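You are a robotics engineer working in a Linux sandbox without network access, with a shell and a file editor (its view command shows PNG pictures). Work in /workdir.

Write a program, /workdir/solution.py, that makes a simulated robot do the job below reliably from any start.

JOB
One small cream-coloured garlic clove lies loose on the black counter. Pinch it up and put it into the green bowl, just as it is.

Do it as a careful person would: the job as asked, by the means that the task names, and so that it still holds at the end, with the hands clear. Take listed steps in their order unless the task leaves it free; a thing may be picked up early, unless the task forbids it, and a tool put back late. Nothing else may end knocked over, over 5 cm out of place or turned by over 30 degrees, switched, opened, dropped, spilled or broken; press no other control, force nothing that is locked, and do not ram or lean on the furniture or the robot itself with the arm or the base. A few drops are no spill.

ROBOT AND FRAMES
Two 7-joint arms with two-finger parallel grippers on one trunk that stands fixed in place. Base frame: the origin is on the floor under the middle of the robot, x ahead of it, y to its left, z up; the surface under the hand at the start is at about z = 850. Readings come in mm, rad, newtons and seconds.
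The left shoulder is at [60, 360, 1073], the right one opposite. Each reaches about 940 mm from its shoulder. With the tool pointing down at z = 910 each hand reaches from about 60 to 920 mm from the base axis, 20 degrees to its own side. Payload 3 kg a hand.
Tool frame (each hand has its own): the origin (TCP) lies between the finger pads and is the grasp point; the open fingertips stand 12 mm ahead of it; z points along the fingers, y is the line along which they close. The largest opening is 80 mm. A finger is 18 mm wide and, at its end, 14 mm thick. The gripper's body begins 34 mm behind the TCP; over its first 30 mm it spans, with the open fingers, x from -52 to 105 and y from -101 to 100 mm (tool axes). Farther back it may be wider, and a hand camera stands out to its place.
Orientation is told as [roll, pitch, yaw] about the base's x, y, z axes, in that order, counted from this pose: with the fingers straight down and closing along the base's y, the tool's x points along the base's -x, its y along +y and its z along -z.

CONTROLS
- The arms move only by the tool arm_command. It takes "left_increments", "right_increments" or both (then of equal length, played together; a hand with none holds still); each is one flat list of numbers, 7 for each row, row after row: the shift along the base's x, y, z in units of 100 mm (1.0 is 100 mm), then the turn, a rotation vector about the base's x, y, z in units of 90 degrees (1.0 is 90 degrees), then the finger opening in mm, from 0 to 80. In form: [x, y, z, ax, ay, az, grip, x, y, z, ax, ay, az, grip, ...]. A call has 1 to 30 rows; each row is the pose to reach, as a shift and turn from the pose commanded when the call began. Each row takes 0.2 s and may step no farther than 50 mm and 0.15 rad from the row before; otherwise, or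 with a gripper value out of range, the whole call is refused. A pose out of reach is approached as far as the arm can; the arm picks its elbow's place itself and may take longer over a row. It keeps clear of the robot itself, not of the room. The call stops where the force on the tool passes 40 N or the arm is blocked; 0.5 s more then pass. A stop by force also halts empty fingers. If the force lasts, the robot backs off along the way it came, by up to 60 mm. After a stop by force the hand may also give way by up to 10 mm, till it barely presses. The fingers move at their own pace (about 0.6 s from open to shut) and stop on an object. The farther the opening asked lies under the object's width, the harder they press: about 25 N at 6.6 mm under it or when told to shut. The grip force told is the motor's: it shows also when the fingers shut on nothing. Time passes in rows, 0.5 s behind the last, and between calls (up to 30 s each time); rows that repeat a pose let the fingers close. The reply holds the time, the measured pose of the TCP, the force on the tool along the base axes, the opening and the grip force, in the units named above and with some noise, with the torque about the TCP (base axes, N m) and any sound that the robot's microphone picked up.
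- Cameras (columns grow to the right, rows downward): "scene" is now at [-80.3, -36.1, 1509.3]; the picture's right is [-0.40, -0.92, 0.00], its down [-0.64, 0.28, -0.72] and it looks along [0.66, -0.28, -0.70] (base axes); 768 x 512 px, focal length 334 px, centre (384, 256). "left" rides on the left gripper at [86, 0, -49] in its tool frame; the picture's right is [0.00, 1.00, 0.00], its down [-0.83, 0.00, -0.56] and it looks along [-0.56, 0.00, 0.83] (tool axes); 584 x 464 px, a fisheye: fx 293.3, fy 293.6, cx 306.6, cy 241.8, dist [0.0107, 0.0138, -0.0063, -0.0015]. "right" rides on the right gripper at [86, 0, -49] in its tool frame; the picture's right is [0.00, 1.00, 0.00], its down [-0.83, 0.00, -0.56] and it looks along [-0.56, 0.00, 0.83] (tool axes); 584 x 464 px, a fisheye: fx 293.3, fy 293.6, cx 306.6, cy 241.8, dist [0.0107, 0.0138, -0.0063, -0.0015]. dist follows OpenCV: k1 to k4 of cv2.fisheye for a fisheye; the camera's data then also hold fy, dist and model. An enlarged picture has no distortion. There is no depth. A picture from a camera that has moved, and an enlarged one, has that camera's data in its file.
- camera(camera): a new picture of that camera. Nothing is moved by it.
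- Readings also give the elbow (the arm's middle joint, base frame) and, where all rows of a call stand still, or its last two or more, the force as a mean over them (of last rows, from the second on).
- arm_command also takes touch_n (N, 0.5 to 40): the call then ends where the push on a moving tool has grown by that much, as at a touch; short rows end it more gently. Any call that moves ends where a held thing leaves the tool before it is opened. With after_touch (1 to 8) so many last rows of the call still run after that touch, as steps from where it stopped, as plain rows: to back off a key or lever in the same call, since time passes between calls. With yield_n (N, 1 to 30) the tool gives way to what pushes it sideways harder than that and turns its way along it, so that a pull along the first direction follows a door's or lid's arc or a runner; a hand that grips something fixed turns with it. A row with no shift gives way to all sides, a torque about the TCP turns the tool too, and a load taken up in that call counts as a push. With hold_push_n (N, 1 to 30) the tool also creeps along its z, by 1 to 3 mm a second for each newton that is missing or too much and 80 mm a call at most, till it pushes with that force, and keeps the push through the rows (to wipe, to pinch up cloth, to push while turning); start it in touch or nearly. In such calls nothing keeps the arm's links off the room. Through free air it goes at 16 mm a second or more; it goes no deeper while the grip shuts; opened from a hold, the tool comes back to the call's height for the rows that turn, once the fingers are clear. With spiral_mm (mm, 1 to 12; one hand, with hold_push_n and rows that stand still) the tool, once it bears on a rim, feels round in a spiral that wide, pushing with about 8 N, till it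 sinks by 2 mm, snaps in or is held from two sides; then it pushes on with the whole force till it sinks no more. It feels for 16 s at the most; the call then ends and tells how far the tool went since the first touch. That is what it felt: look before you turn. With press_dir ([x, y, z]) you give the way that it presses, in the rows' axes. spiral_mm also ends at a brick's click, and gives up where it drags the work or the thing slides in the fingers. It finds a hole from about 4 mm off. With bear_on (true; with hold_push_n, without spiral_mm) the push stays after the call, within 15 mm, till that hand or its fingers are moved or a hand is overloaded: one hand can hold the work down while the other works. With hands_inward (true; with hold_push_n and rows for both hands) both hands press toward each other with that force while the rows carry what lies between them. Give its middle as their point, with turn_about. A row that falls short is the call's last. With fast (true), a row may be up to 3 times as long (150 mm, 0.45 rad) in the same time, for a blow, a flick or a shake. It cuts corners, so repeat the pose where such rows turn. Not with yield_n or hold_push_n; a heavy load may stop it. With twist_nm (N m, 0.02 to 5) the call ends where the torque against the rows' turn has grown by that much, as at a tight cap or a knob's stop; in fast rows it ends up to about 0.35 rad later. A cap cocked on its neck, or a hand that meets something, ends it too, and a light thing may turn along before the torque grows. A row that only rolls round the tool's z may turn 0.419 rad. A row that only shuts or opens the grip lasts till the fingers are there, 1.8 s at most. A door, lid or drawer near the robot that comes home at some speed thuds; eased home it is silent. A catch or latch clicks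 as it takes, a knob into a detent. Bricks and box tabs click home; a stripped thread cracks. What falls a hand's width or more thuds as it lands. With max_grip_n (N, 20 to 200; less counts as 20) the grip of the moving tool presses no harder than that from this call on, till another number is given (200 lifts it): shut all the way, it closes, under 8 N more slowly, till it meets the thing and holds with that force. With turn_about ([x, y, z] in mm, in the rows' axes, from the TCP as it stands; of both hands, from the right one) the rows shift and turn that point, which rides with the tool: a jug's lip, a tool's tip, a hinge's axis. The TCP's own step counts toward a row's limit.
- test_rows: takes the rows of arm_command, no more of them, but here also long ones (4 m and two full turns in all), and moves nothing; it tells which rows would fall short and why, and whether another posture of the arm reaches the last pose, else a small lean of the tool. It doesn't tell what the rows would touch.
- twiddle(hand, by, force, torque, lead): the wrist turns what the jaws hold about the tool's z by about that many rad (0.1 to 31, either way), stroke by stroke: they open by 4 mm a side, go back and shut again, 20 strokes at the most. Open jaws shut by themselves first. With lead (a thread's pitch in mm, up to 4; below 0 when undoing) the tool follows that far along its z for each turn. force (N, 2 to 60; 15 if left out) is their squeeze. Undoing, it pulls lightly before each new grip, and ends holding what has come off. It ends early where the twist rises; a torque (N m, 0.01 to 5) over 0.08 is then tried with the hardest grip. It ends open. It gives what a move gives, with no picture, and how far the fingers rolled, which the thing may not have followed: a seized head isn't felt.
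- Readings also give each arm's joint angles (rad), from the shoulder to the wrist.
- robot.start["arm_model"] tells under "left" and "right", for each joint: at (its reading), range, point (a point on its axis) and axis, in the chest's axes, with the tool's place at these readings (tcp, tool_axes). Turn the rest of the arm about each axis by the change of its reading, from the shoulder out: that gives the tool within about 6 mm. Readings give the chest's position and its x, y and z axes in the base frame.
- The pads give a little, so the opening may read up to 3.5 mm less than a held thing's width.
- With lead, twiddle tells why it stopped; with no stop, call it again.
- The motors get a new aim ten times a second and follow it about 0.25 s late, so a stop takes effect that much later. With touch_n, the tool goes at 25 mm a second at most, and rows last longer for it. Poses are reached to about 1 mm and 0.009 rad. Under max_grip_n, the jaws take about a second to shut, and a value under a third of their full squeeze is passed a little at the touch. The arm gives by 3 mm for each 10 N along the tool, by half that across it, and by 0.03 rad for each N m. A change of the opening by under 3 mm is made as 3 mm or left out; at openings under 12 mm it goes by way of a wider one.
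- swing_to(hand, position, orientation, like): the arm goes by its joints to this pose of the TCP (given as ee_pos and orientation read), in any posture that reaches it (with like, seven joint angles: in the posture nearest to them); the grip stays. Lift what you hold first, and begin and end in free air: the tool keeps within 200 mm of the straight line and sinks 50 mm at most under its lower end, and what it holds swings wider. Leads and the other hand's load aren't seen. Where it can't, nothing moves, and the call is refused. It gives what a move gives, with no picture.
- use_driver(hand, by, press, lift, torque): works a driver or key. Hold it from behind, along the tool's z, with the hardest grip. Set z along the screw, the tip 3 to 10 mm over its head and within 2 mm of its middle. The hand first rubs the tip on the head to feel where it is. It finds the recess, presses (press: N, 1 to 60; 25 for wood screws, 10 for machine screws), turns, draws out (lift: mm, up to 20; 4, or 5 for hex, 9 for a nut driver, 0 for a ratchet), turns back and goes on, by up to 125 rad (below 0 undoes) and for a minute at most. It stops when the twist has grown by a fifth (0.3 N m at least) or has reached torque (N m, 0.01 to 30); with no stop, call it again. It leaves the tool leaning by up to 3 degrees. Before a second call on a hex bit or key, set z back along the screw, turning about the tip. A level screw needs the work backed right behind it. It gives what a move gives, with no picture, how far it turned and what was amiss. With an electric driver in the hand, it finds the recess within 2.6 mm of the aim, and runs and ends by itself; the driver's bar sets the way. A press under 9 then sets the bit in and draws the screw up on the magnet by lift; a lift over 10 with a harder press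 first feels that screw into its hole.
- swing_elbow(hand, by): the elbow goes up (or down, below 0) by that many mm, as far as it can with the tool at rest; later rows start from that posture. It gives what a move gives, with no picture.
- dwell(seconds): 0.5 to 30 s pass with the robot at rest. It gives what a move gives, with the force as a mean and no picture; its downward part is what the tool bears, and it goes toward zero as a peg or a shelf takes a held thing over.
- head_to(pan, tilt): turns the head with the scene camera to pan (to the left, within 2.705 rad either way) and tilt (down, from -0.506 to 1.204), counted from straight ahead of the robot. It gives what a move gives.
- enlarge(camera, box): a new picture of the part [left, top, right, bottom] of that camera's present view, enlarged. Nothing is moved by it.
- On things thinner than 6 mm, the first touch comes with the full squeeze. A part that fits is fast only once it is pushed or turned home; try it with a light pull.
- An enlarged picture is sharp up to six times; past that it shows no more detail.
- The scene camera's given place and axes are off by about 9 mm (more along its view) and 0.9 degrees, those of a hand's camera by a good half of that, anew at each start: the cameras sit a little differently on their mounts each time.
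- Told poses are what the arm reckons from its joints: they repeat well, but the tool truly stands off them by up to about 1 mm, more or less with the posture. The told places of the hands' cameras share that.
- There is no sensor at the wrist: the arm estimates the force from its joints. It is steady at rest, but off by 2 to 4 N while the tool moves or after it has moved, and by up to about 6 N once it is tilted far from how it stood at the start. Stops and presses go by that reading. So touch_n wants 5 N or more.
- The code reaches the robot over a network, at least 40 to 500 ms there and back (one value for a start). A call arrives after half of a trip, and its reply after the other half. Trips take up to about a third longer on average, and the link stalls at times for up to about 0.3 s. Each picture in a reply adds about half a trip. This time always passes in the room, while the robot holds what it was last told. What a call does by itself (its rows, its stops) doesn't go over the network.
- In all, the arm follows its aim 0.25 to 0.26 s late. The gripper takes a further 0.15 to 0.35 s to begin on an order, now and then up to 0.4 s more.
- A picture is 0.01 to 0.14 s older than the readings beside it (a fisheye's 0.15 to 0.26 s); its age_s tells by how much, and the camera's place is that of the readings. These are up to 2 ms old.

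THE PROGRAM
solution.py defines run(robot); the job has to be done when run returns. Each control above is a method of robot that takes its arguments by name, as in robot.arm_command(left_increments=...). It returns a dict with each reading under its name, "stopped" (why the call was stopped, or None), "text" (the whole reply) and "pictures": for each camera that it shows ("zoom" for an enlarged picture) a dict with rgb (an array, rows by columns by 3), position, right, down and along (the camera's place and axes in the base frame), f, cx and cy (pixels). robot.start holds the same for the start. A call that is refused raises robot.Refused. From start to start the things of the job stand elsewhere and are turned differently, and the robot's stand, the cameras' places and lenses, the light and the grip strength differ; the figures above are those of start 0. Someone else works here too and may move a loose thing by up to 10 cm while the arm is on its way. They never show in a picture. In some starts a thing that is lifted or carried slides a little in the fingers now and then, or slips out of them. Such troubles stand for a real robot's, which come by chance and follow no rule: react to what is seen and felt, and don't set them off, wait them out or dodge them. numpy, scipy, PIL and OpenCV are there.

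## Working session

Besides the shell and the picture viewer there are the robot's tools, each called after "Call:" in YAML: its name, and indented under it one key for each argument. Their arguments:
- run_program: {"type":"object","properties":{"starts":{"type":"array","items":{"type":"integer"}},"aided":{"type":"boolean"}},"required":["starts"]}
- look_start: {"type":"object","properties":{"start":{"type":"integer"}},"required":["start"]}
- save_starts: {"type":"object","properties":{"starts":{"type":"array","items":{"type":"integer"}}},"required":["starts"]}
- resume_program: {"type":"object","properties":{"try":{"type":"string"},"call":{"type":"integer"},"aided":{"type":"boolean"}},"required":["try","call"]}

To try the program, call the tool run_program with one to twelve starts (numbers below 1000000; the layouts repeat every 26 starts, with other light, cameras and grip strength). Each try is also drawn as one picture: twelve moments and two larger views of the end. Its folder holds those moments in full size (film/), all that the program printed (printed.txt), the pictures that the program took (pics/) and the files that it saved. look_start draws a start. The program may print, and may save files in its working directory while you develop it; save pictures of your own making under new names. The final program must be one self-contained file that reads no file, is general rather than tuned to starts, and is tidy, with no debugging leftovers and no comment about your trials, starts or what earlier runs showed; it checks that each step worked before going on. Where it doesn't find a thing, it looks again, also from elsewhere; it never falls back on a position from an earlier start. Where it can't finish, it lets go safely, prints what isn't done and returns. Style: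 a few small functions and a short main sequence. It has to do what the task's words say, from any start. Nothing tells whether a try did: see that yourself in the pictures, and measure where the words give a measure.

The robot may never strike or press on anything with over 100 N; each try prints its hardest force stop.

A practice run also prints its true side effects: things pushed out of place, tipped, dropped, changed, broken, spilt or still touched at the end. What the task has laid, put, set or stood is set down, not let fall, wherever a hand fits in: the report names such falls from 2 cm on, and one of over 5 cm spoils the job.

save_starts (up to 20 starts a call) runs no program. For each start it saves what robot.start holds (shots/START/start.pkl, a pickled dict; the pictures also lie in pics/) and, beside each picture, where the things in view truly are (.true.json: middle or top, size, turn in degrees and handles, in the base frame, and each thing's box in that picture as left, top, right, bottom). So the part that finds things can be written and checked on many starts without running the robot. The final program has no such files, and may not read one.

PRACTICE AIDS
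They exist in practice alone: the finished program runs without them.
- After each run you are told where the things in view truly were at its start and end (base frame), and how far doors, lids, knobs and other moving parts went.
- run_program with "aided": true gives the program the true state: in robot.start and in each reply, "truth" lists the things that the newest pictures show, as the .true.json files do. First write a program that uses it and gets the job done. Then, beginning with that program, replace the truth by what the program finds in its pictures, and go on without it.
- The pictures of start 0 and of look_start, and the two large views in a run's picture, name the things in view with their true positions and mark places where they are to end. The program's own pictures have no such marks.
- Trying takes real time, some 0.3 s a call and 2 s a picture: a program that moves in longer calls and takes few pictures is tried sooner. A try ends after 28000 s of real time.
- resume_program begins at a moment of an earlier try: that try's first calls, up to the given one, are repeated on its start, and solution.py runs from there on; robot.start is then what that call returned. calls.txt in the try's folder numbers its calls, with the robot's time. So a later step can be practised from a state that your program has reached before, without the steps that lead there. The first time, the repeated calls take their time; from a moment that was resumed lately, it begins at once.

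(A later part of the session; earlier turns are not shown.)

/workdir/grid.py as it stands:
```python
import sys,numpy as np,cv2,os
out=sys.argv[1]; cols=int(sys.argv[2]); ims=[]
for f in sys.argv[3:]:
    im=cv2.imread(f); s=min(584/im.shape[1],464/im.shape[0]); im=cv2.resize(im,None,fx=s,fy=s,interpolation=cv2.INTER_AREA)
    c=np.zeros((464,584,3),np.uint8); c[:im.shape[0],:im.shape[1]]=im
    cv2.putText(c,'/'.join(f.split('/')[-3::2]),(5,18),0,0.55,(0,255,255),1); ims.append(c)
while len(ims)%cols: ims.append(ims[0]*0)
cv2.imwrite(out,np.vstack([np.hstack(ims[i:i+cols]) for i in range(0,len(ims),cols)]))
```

```bash
cd /workdir; grep -v "max_grip" runs/018_start30/log.txt | cut -c1-200 | head -48; echo; grep -E "find_clove_near|plan_grasp|touch_n': 5|TRUTH|Setback|find_bowl" runs/018_start4/log.txt | cut -c1-170 | head -50; ls runs/018_start30/pics | grep png | head -16 | tr '\n' ' '
```

```text
  1 t2.0 l n7 {} pos [449.9, 451.2, 1200.9] ori [-0.003, -0.002, -0.002] F [0.9, -0.6, 2.2] ask 80.0 gap 79.9 gf 0.1  
  2 t4.2 r n8 {} pos [450.1, -450.0, 1200.2] ori [0.003, 0.0, 0.0] F [0.0, 1.1, -0.8] ask 80.0 gap 79.9 gf 0.1  
      find_bowl -> [543.1 -57.5] R 79.9 (0.0s)
      survey -> {'bowl': array([543.1, -57.5]), 'clove': array([475.4,   8.8])} (0.2s)
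  6 t8.8 r n11 {} pos [587.1, -57.8, 1061.8] ori [-0.007, 0.59, -0.002] F [1.8, -0.8, -0.5] ask 80.0 gap 79.9 gf 0.0  
      find_bowl -> [533.2 -36.9] R 76.2 (0.0s)
  9 t10.6 r n4 {} pos [519.6, 9.5, 961.3] ori [0.005, 0.59, 0.005] F [2.3, -0.2, 1.5] ask 80.0 gap 79.9 gf 0.0  
      find_clove_near -> [466.2  28.8] (0.0s)
      find_clove_near -> [466.8  27.7] (0.0s)
      bowl_has_moved -> False (0.0s)
      find_clutter -> 0 (0.0s)
      plan_grasp -> [464.8  35.5 865. ] yaw 100 lean 34 op 37.4 (0.3s)
 13 t14.9 r n14 {} pos [454.8, 95.3, 952.8] ori [-0.002, 0.604, 1.747] F [1.6, -2.0, -0.2] ask 37.4 gap 37.4 gf 0.0  
      bowl_has_moved -> False (0.0s)
      find_clove_near -> [469.8  26.7] (0.0s)
 15 t19.9 r n21 {'touch_n': 7} pos [464.7, 35.3, 868.9] ori [-0.003, 0.595, 1.742] F [1.3, -0.4, -1.6] ask 37.4 gap 37.4 gf 0.1  
 16 t21.7 r n8 {'touch_n': 5} pos [464.7, 35.6, 865.1] ori [-0.003, 0.595, 1.742] F [1.5, -0.3, -0.5] ask 37.4 gap 37.4 gf 0.1 stopped in row 6 (right hand): the force on the tool changed by as much a
 21    TRUTH garlic husk [466.  27. 856.] -> [469.0, 26.0, 856.0] yaw -99.0 tilt 90
 28 t39.0 r n9 {} pos [454.0, 95.8, 953.6] ori [-0.002, 0.604, 1.744] F [0.8, 0.7, -1.3] ask 37.4 gap 37.1 gf 0.1  
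Setback: the pinch didn't take the clove.
 30 t41.8 l n1 {} pos [449.8, 449.3, 1198.8] ori [0.0, 0.0, 0.0] F [0.6, -1.1, 0.9] ask 80.0 gap 79.9 gf 0.0  
 31 t46.3 r n19 {} pos [449.8, -450.9, 1199.4] ori [0.002, 0.004, -0.003] F [1.7, -0.5, -1.1] ask 80.0 gap 79.9 gf 0.0  
      find_bowl -> [542.9 -57.4] R 80.0 (0.0s)
      survey -> {'bowl': array([542.9, -57.4]), 'clove': array([480. ,   3.7])} (0.2s)
 35 t51.0 r n11 {} pos [587.0, -56.6, 1061.8] ori [-0.002, 0.588, -0.002] F [1.7, -0.9, 0.2] ask 80.0 gap 79.9 gf 0.0  
      find_bowl -> [533.8 -36.2] R 75.8 (0.0s)
      clove_lies_in -> False (0.0s)
 38 t52.8 r n4 {} pos [524.9, 3.3, 961.6] ori [0.0, 0.588, -0.002] F [2.5, -0.3, 0.4] ask 80.0 gap 79.9 gf 0.1  
      find_clove_near -> [470.2  25.3] (0.0s)
      find_clove_near -> None (0.0s)
Setback: the clove doesn't show in the close view.
 42 t54.9 l n1 {} pos [449.9, 449.3, 1200.2] ori [0.0, 0.0, 0.0] F [-1.2, -3.3, 1.3] ask 80.0 gap 79.9 gf 0.1  
 43 t58.4 r n13 {} pos [449.9, -450.2, 1199.9] ori [-0.004, 0.002, 0.001] F [1.8, 0.2, -1.2] ask 80.0 gap 79.9 gf 0.0  
      find_bowl -> [542.9 -57.8] R 80.0 (0.0s)
      survey -> {'bowl': array([542.9, -57.8]), 'clove': array([479.9,   3.8])} (0.2s)
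 47 t62.9 r n11 {} pos [586.6, -57.1, 1061.8] ori [0.002, 0.588, 0.003] F [2.0, -0.3, 0.4] ask 80.0 gap 79.9 gf 0.0  
      find_bowl -> [533.2 -35.7] R 75.9 (0.0s)
      clove_lies_in -> False (0.0s)
 50 t64.7 r n4 {} pos [524.5, 3.0, 960.4] ori [0.004, 0.592, 0.002] F [0.4, -0.6, 0.2] ask 80.0 gap 79.9 gf 0.1  
      find_clove_near -> [470.   23.9] (0.0s)
      find_clove_near -> None (0.0s)
Setback: the clove doesn't show in the close view.
 54 t66.8 l n1 {} pos [450.6, 450.8, 1199.9] ori [0.0, 0.0, 0.0] F [-2.4, -2.6, 1.3] ask 80.0 gap 79.9 gf 0.1  
 55 t70.0 r n13 {} pos [450.5, -450.0, 1199.9] ori [-0.004, 0.002, -0.004] F [1.1, -0.2, 0.0] ask 80.0 gap 79.9 gf 0.1  
      find_bowl -> [543.2 -57.4] R 79.9 (0.0s)
      survey -> {'bowl': array([543.2, -57.4]), 'clove': array([480. ,   3.8])} (0.2s)
 59 t75.3 r n11 {} pos [587.5, -58.9, 1061.9] ori [0.004, 0.588, 0.0] F [1.5, 0.4, 0.2] ask 80.0 gap 79.9 gf 0.1  
      find_bowl -> [534. -37.] R 75.5 (0.0s)

      find_bowl -> [539.7 -37.7] R 79.1 (0.0s)
      find_bowl -> [534.  -36.1] R 76.3 (0.0s)
      find_clove_near -> [466.8  29.3] (0.0s)
      find_clove_near -> [467.5  29.6] (0.0s)
      plan_grasp -> [465.5  37.3 865. ] yaw 100 lean 34 op 37.6 (0.3s)
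      find_clove_near -> [469.3  28.3] (0.0s)
 16 t25.9 r n8 {'touch_n': 5} pos [465.8, 37.3, 865.1] ori [0.0, 0.597, 1.747] F [-0.3, 0.9, -0.1] ask 37.6 gap 37.2 gf 0.1 stopped in row 6 (right hand): the force on th
Setback: the pinch didn't take the clove.
      find_bowl -> [539.6 -38. ] R 79.5 (0.0s)
      find_bowl -> [534.  -36.2] R 76.3 (0.0s)
      find_clove_near -> [473.3  26.5] (0.0s)
      find_clove_near -> [473.7  26.8] (0.0s)
      plan_grasp -> [464.2  28.6 864.6] yaw -15 lean -23 op 28.1 (0.3s)
      find_clove_near -> [472.1  26.1] (0.0s)
 45 t73.7 r n8 {'touch_n': 5} pos [463.9, 28.4, 864.8] ori [0.002, -0.399, -0.258] F [-1.0, 0.0, 0.1] ask 28.1 gap 28.1 gf 0.0 stopped in row 5 (right hand): the force on
 51    TRUTH garlic husk [474.  25. 856.] -> [478.0, 26.0, 856.0] yaw -79.0 tilt 90
Setback: the pinch didn't take the clove.
      find_bowl -> [539.7 -37.1] R 79.2 (0.0s)
      find_bowl -> [534.4 -35.9] R 76.5 (0.0s)
      find_clove_near -> [477.6  27.6] (0.0s)
      find_clove_near -> [478.4  27.6] (0.0s)
      plan_grasp -> [475.6  33.8 865. ] yaw 105 lean 34 op 37.7 (0.2s)
      find_clove_near -> [480.   27.1] (0.0s)
 71 t117.0 r n8 {'touch_n': 5} pos [475.2, 34.3, 865.3] ori [-0.004, 0.597, 1.831] F [-0.5, 1.0, -0.4] ask 37.7 gap 38.1 gf 0.0 stopped in row 6 (right hand): the force o
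 77    TRUTH garlic husk [478.  26. 856.] -> [461.0, 84.0, 944.0] yaw -77.0 tilt 89
 79    TRUTH garlic husk [461.  84. 944.] -> [533.0, -36.0, 938.0] yaw 177.0 tilt 89
      find_bowl -> [535.  -36.4] R 74.7 (0.0s)
 82    TRUTH garlic husk [533. -36. 938.] -> [533.0, -36.0, 878.0] yaw 177.0 tilt 89
 83 t139.1 r n13 {'touch_n': 5} pos [534.8, -36.3, 883.8] ori [0.0, -0.002, -0.007] F [-1.1, 0.2, -0.7] ask 22.7 gap 27.2 gf 20.5 stopped in row 8 (right hand): the force
 83    TRUTH garlic husk [533. -36. 878.] -> [533.0, -36.0, 871.0] yaw 177.0 tilt 89
 84    TRUTH garlic husk [533. -36. 871.] -> [539.0, -36.0, 860.0] yaw -178.0 tilt 90
      find_bowl -> [534.5 -36.3] R 76.0 (0.0s)
000_left.png 000_right.png 000_scene.png 005_scene.png 008_right.png 011_right.png 013_zoom.png 016_right.png 041_scene.png 044_right.png 048_right.png 049_zoom.png 055_scene.png 058_right.png 062_right.png 063_zoom.png 
```

```bash
cd /workdir; Z=$(ls runs/018_start30/pics/*zoom.png | head -2); Y=$(ls runs/018_start4/pics/*zoom.png | head -3); python3 grid.py g.png 3 $Z runs/018_start30/pics/012_right.png $Y
```

```text
[ WARN:0@0.036] global loadsave.cpp:275 findDecoder imread_('runs/018_start30/pics/012_right.png'): can't open/read file: check file path/integrity
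Traceback (most recent call last):
  File "/workdir/grid.py", line 4, in <module>
    im=cv2.imread(f); s=min(584/im.shape[1],464/im.shape[0]); im=cv2.resize(im,None,fx=s,fy=s,interpolation=cv2.INTER_AREA)
                                ^^^^^^^^
AttributeError: 'NoneType' object has no attribute 'shape'
```

View /workdir/g.png

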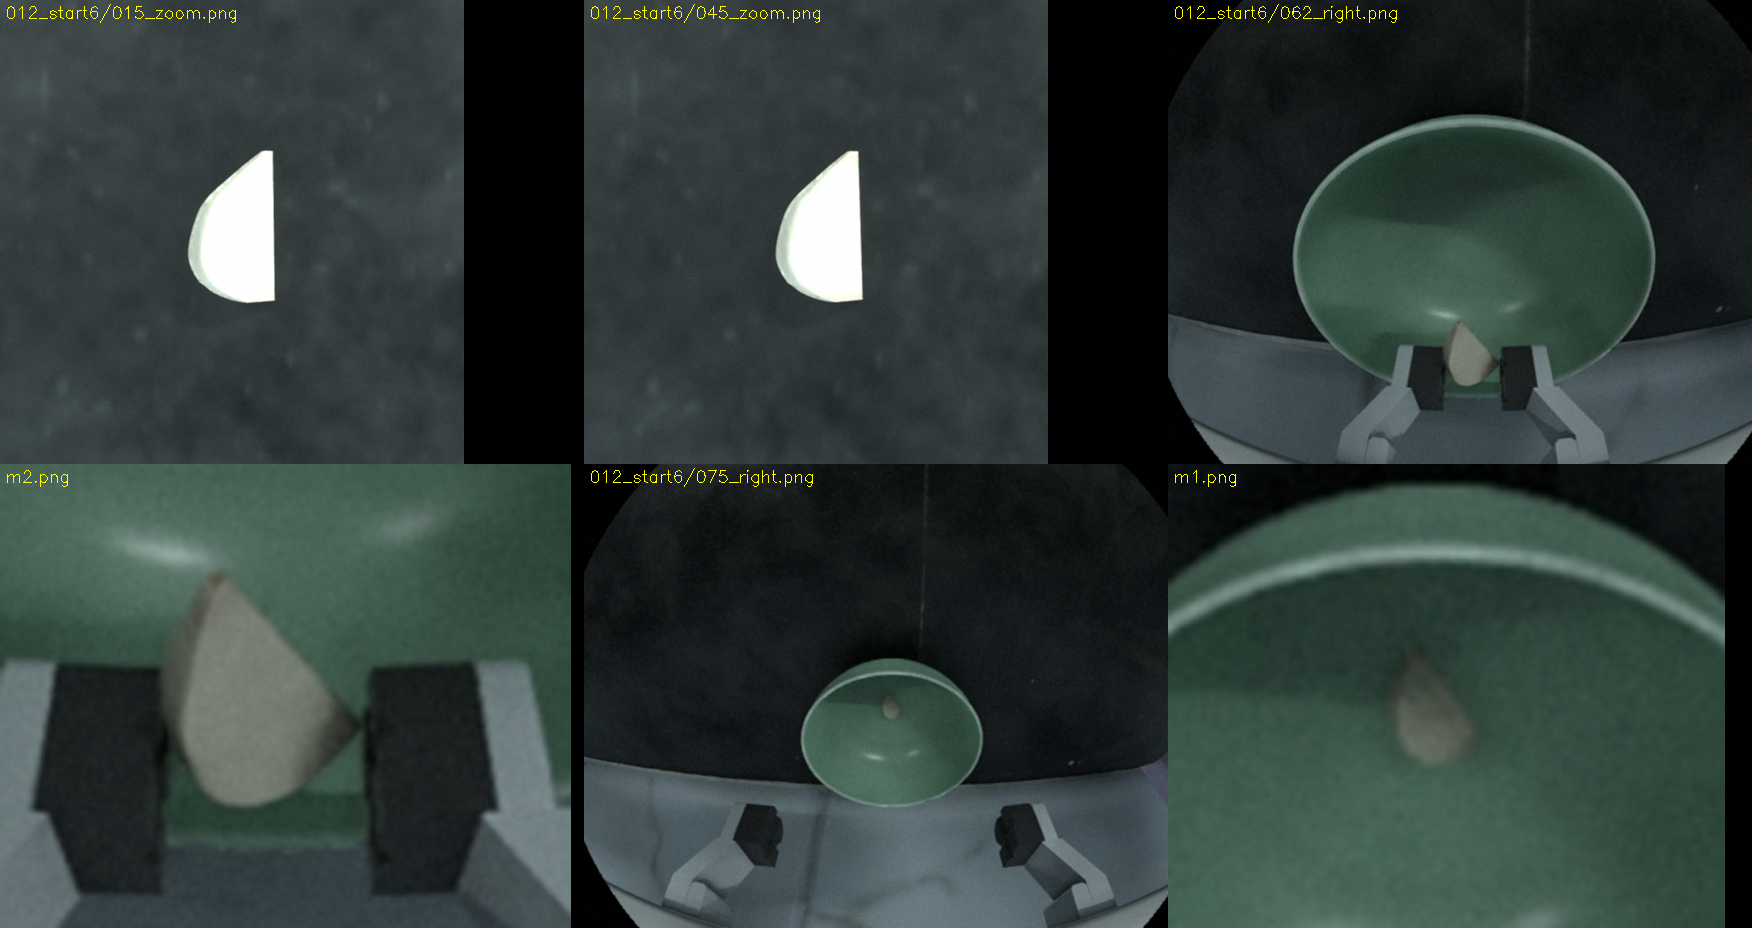

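```bash
cd /workdir; Z=$(ls runs/018_start30/pics/*zoom.png | head -2); Y=$(ls runs/018_start4/pics/*zoom.png | head -3); python3 grid.py g.png 3 $Z runs/018_start30/pics/048_right.png $Y; grep max_grip runs/018_start30/log.txt | head -9 | cut -c1-150; grep max_grip runs/018_start4/log.txt | head -22 | cut -c1-150
```

```text
 17 t23.1 r n1 {'max_grip_n': 20} pos [464.7, 35.6, 865.1] ori [-0.003, 0.595, 1.742] F [1.2, -0.6, -0.9] ask 34.4 gap 34.6 gf 0.0  
 18 t24.4 r n1 {'max_grip_n': 20} pos [464.7, 34.8, 865.2] ori [0.007, 0.594, 1.747] F [1.3, -0.4, -0.8] ask 31.4 gap 31.5 gf 0.1  
 19 t25.8 r n1 {'max_grip_n': 20} pos [464.6, 34.8, 865.2] ori [0.007, 0.594, 1.747] F [1.2, -0.4, -0.7] ask 28.4 gap 28.4 gf 0.1  
 20 t27.1 r n1 {'max_grip_n': 20} pos [464.7, 34.8, 865.1] ori [0.007, 0.594, 1.747] F [1.4, -0.7, -0.8] ask 25.4 gap 25.6 gf 0.0  
 21 t28.5 r n1 {'max_grip_n': 20} pos [464.6, 34.8, 865.1] ori [0.007, 0.593, 1.749] F [1.3, -0.7, -0.8] ask 22.4 gap 22.5 gf 0.1  
 22 t29.8 r n1 {'max_grip_n': 20} pos [464.6, 34.8, 865.2] ori [0.007, 0.593, 1.747] F [1.3, -0.7, -0.9] ask 19.4 gap 19.4 gf 0.1  
 23 t31.2 r n1 {'max_grip_n': 20} pos [464.6, 34.8, 865.1] ori [0.007, 0.593, 1.747] F [1.4, -0.7, -0.8] ask 16.4 gap 16.6 gf 0.0  
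 24 t32.5 r n1 {'max_grip_n': 20} pos [464.6, 34.8, 865.1] ori [0.007, 0.593, 1.747] F [1.3, -0.7, -0.8] ask 13.4 gap 13.5 gf 0.0  
 25 t33.9 r n1 {'max_grip_n': 20} pos [464.6, 34.8, 865.1] ori [0.007, 0.593, 1.747] F [1.3, -0.7, -0.7] ask 10.4 gap 10.4 gf 0.1  
 17 t27.5 r n1 {'max_grip_n': 20} pos [465.9, 37.3, 865.1] ori [-0.002, 0.597, 1.746] F [-0.3, 0.8, -0.3] ask 34.6 gap 34.3 gf 0.0  
 18 t29.1 r n1 {'max_grip_n': 20} pos [465.9, 37.3, 865.2] ori [-0.002, 0.597, 1.746] F [-0.3, 0.8, -0.2] ask 31.6 gap 31.3 gf 0.1  
 19 t30.6 r n1 {'max_grip_n': 20} pos [465.9, 37.3, 865.1] ori [-0.002, 0.597, 1.746] F [-0.3, 0.8, -0.3] ask 28.6 gap 28.2 gf 0.0  
 20 t32.2 r n1 {'max_grip_n': 20} pos [465.9, 37.3, 865.1] ori [-0.002, 0.597, 1.746] F [-0.4, 0.8, -0.3] ask 25.6 gap 25.3 gf 0.1  
 21 t33.8 r n1 {'max_grip_n': 20} pos [465.8, 37.3, 865.1] ori [-0.002, 0.597, 1.746] F [-0.3, 0.8, -0.3] ask 22.6 gap 22.3 gf 0.0  
 22 t35.4 r n1 {'max_grip_n': 20} pos [465.8, 37.3, 865.1] ori [-0.002, 0.597, 1.746] F [-0.3, 0.8, -0.3] ask 19.6 gap 19.4 gf 0.1  
 23 t37.0 r n1 {'max_grip_n': 20} pos [465.9, 37.3, 865.2] ori [-0.002, 0.597, 1.746] F [-0.3, 0.8, -0.2] ask 16.6 gap 16.3 gf 0.1  
 24 t38.5 r n1 {'max_grip_n': 20} pos [465.9, 37.3, 865.2] ori [-0.002, 0.597, 1.746] F [-0.2, 0.8, -0.1] ask 13.6 gap 13.3 gf 0.1  
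 25 t40.1 r n1 {'max_grip_n': 20} pos [465.9, 37.3, 865.2] ori [-0.002, 0.597, 1.746] F [-0.2, 0.8, -0.1] ask 10.6 gap 10.4 gf 0.1  
 26 t41.7 r n1 {'max_grip_n': 20} pos [465.9, 37.4, 865.3] ori [-0.002, 0.597, 1.746] F [-0.1, 0.8, -0.2] ask 7.6 gap 6.6 gf 0.0  
 27 t43.2 r n1 {'max_grip_n': 20} pos [465.9, 37.4, 865.3] ori [-0.002, 0.597, 1.746] F [-0.1, 0.7, -0.3] ask 37.6 gap 37.7 gf 0.1  
 29 t48.1 r n1 {'max_grip_n': 20} pos [454.6, 96.7, 953.6] ori [0.001, 0.604, 1.747] F [-0.5, 0.1, -0.6] ask 80.0 gap 80.1 gf 0.1  
 46 t75.3 r n1 {'max_grip_n': 20} pos [464.0, 28.3, 864.8] ori [0.002, -0.4, -0.267] F [-0.9, -0.3, -0.2] ask 25.1 gap 25.0 gf 0.0  
 47 t76.8 r n1 {'max_grip_n': 20} pos [464.0, 28.3, 864.8] ori [0.002, -0.4, -0.269] F [-0.9, -0.4, -0.3] ask 22.1 gap 21.9 gf 0.0  
 48 t78.4 r n1 {'max_grip_n': 20} pos [464.0, 28.3, 864.8] ori [0.002, -0.4, -0.269] F [-1.0, -0.4, -0.3] ask 19.1 gap 19.0 gf 0.0  
 49 t80.0 r n1 {'max_grip_n': 20} pos [464.0, 28.3, 864.8] ori [0.002, -0.4, -0.269] F [-1.0, -0.2, -0.3] ask 16.1 gap 16.0 gf 0.0  
 50 t81.7 r n1 {'max_grip_n': 20} pos [464.0, 28.3, 864.8] ori [0.002, -0.4, -0.269] F [-0.9, -0.3, -0.2] ask 13.1 gap 12.9 gf 0.2  
 51 t83.3 r n1 {'max_grip_n': 20} pos [464.0, 28.3, 864.8] ori [0.002, -0.4, -0.269] F [-0.9, -0.3, -0.2] ask 10.1 gap 10.0 gf 0.1  
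 52 t85.0 r n1 {'max_grip_n': 20} pos [464.0, 28.3, 864.8] ori [0.002, -0.4, -0.269] F [-0.9, -0.2, -0.1] ask 7.1 gap 8.0 gf 0.0  
 53 t86.5 r n1 {'max_grip_n': 20} pos [464.0, 28.3, 864.8] ori [0.002, -0.4, -0.269] F [-1.0, -0.2, -0.1] ask 28.1 gap 28.1 gf 0.0  
 55 t90.6 r n1 {'max_grip_n': 20} pos [427.4, 38.4, 952.6] ori [-0.007, -0.402, -0.256] F [-0.5, -0.9, -0.2] ask 80.0 gap 80.1 gf 0.0  
 72 t118.5 r n1 {'max_grip_n': 20} pos [475.4, 34.3, 865.2] ori [-0.002, 0.605, 1.831] F [-0.4, 0.1, 0.0] ask 34.7 gap 35.0 gf 0.0  
```

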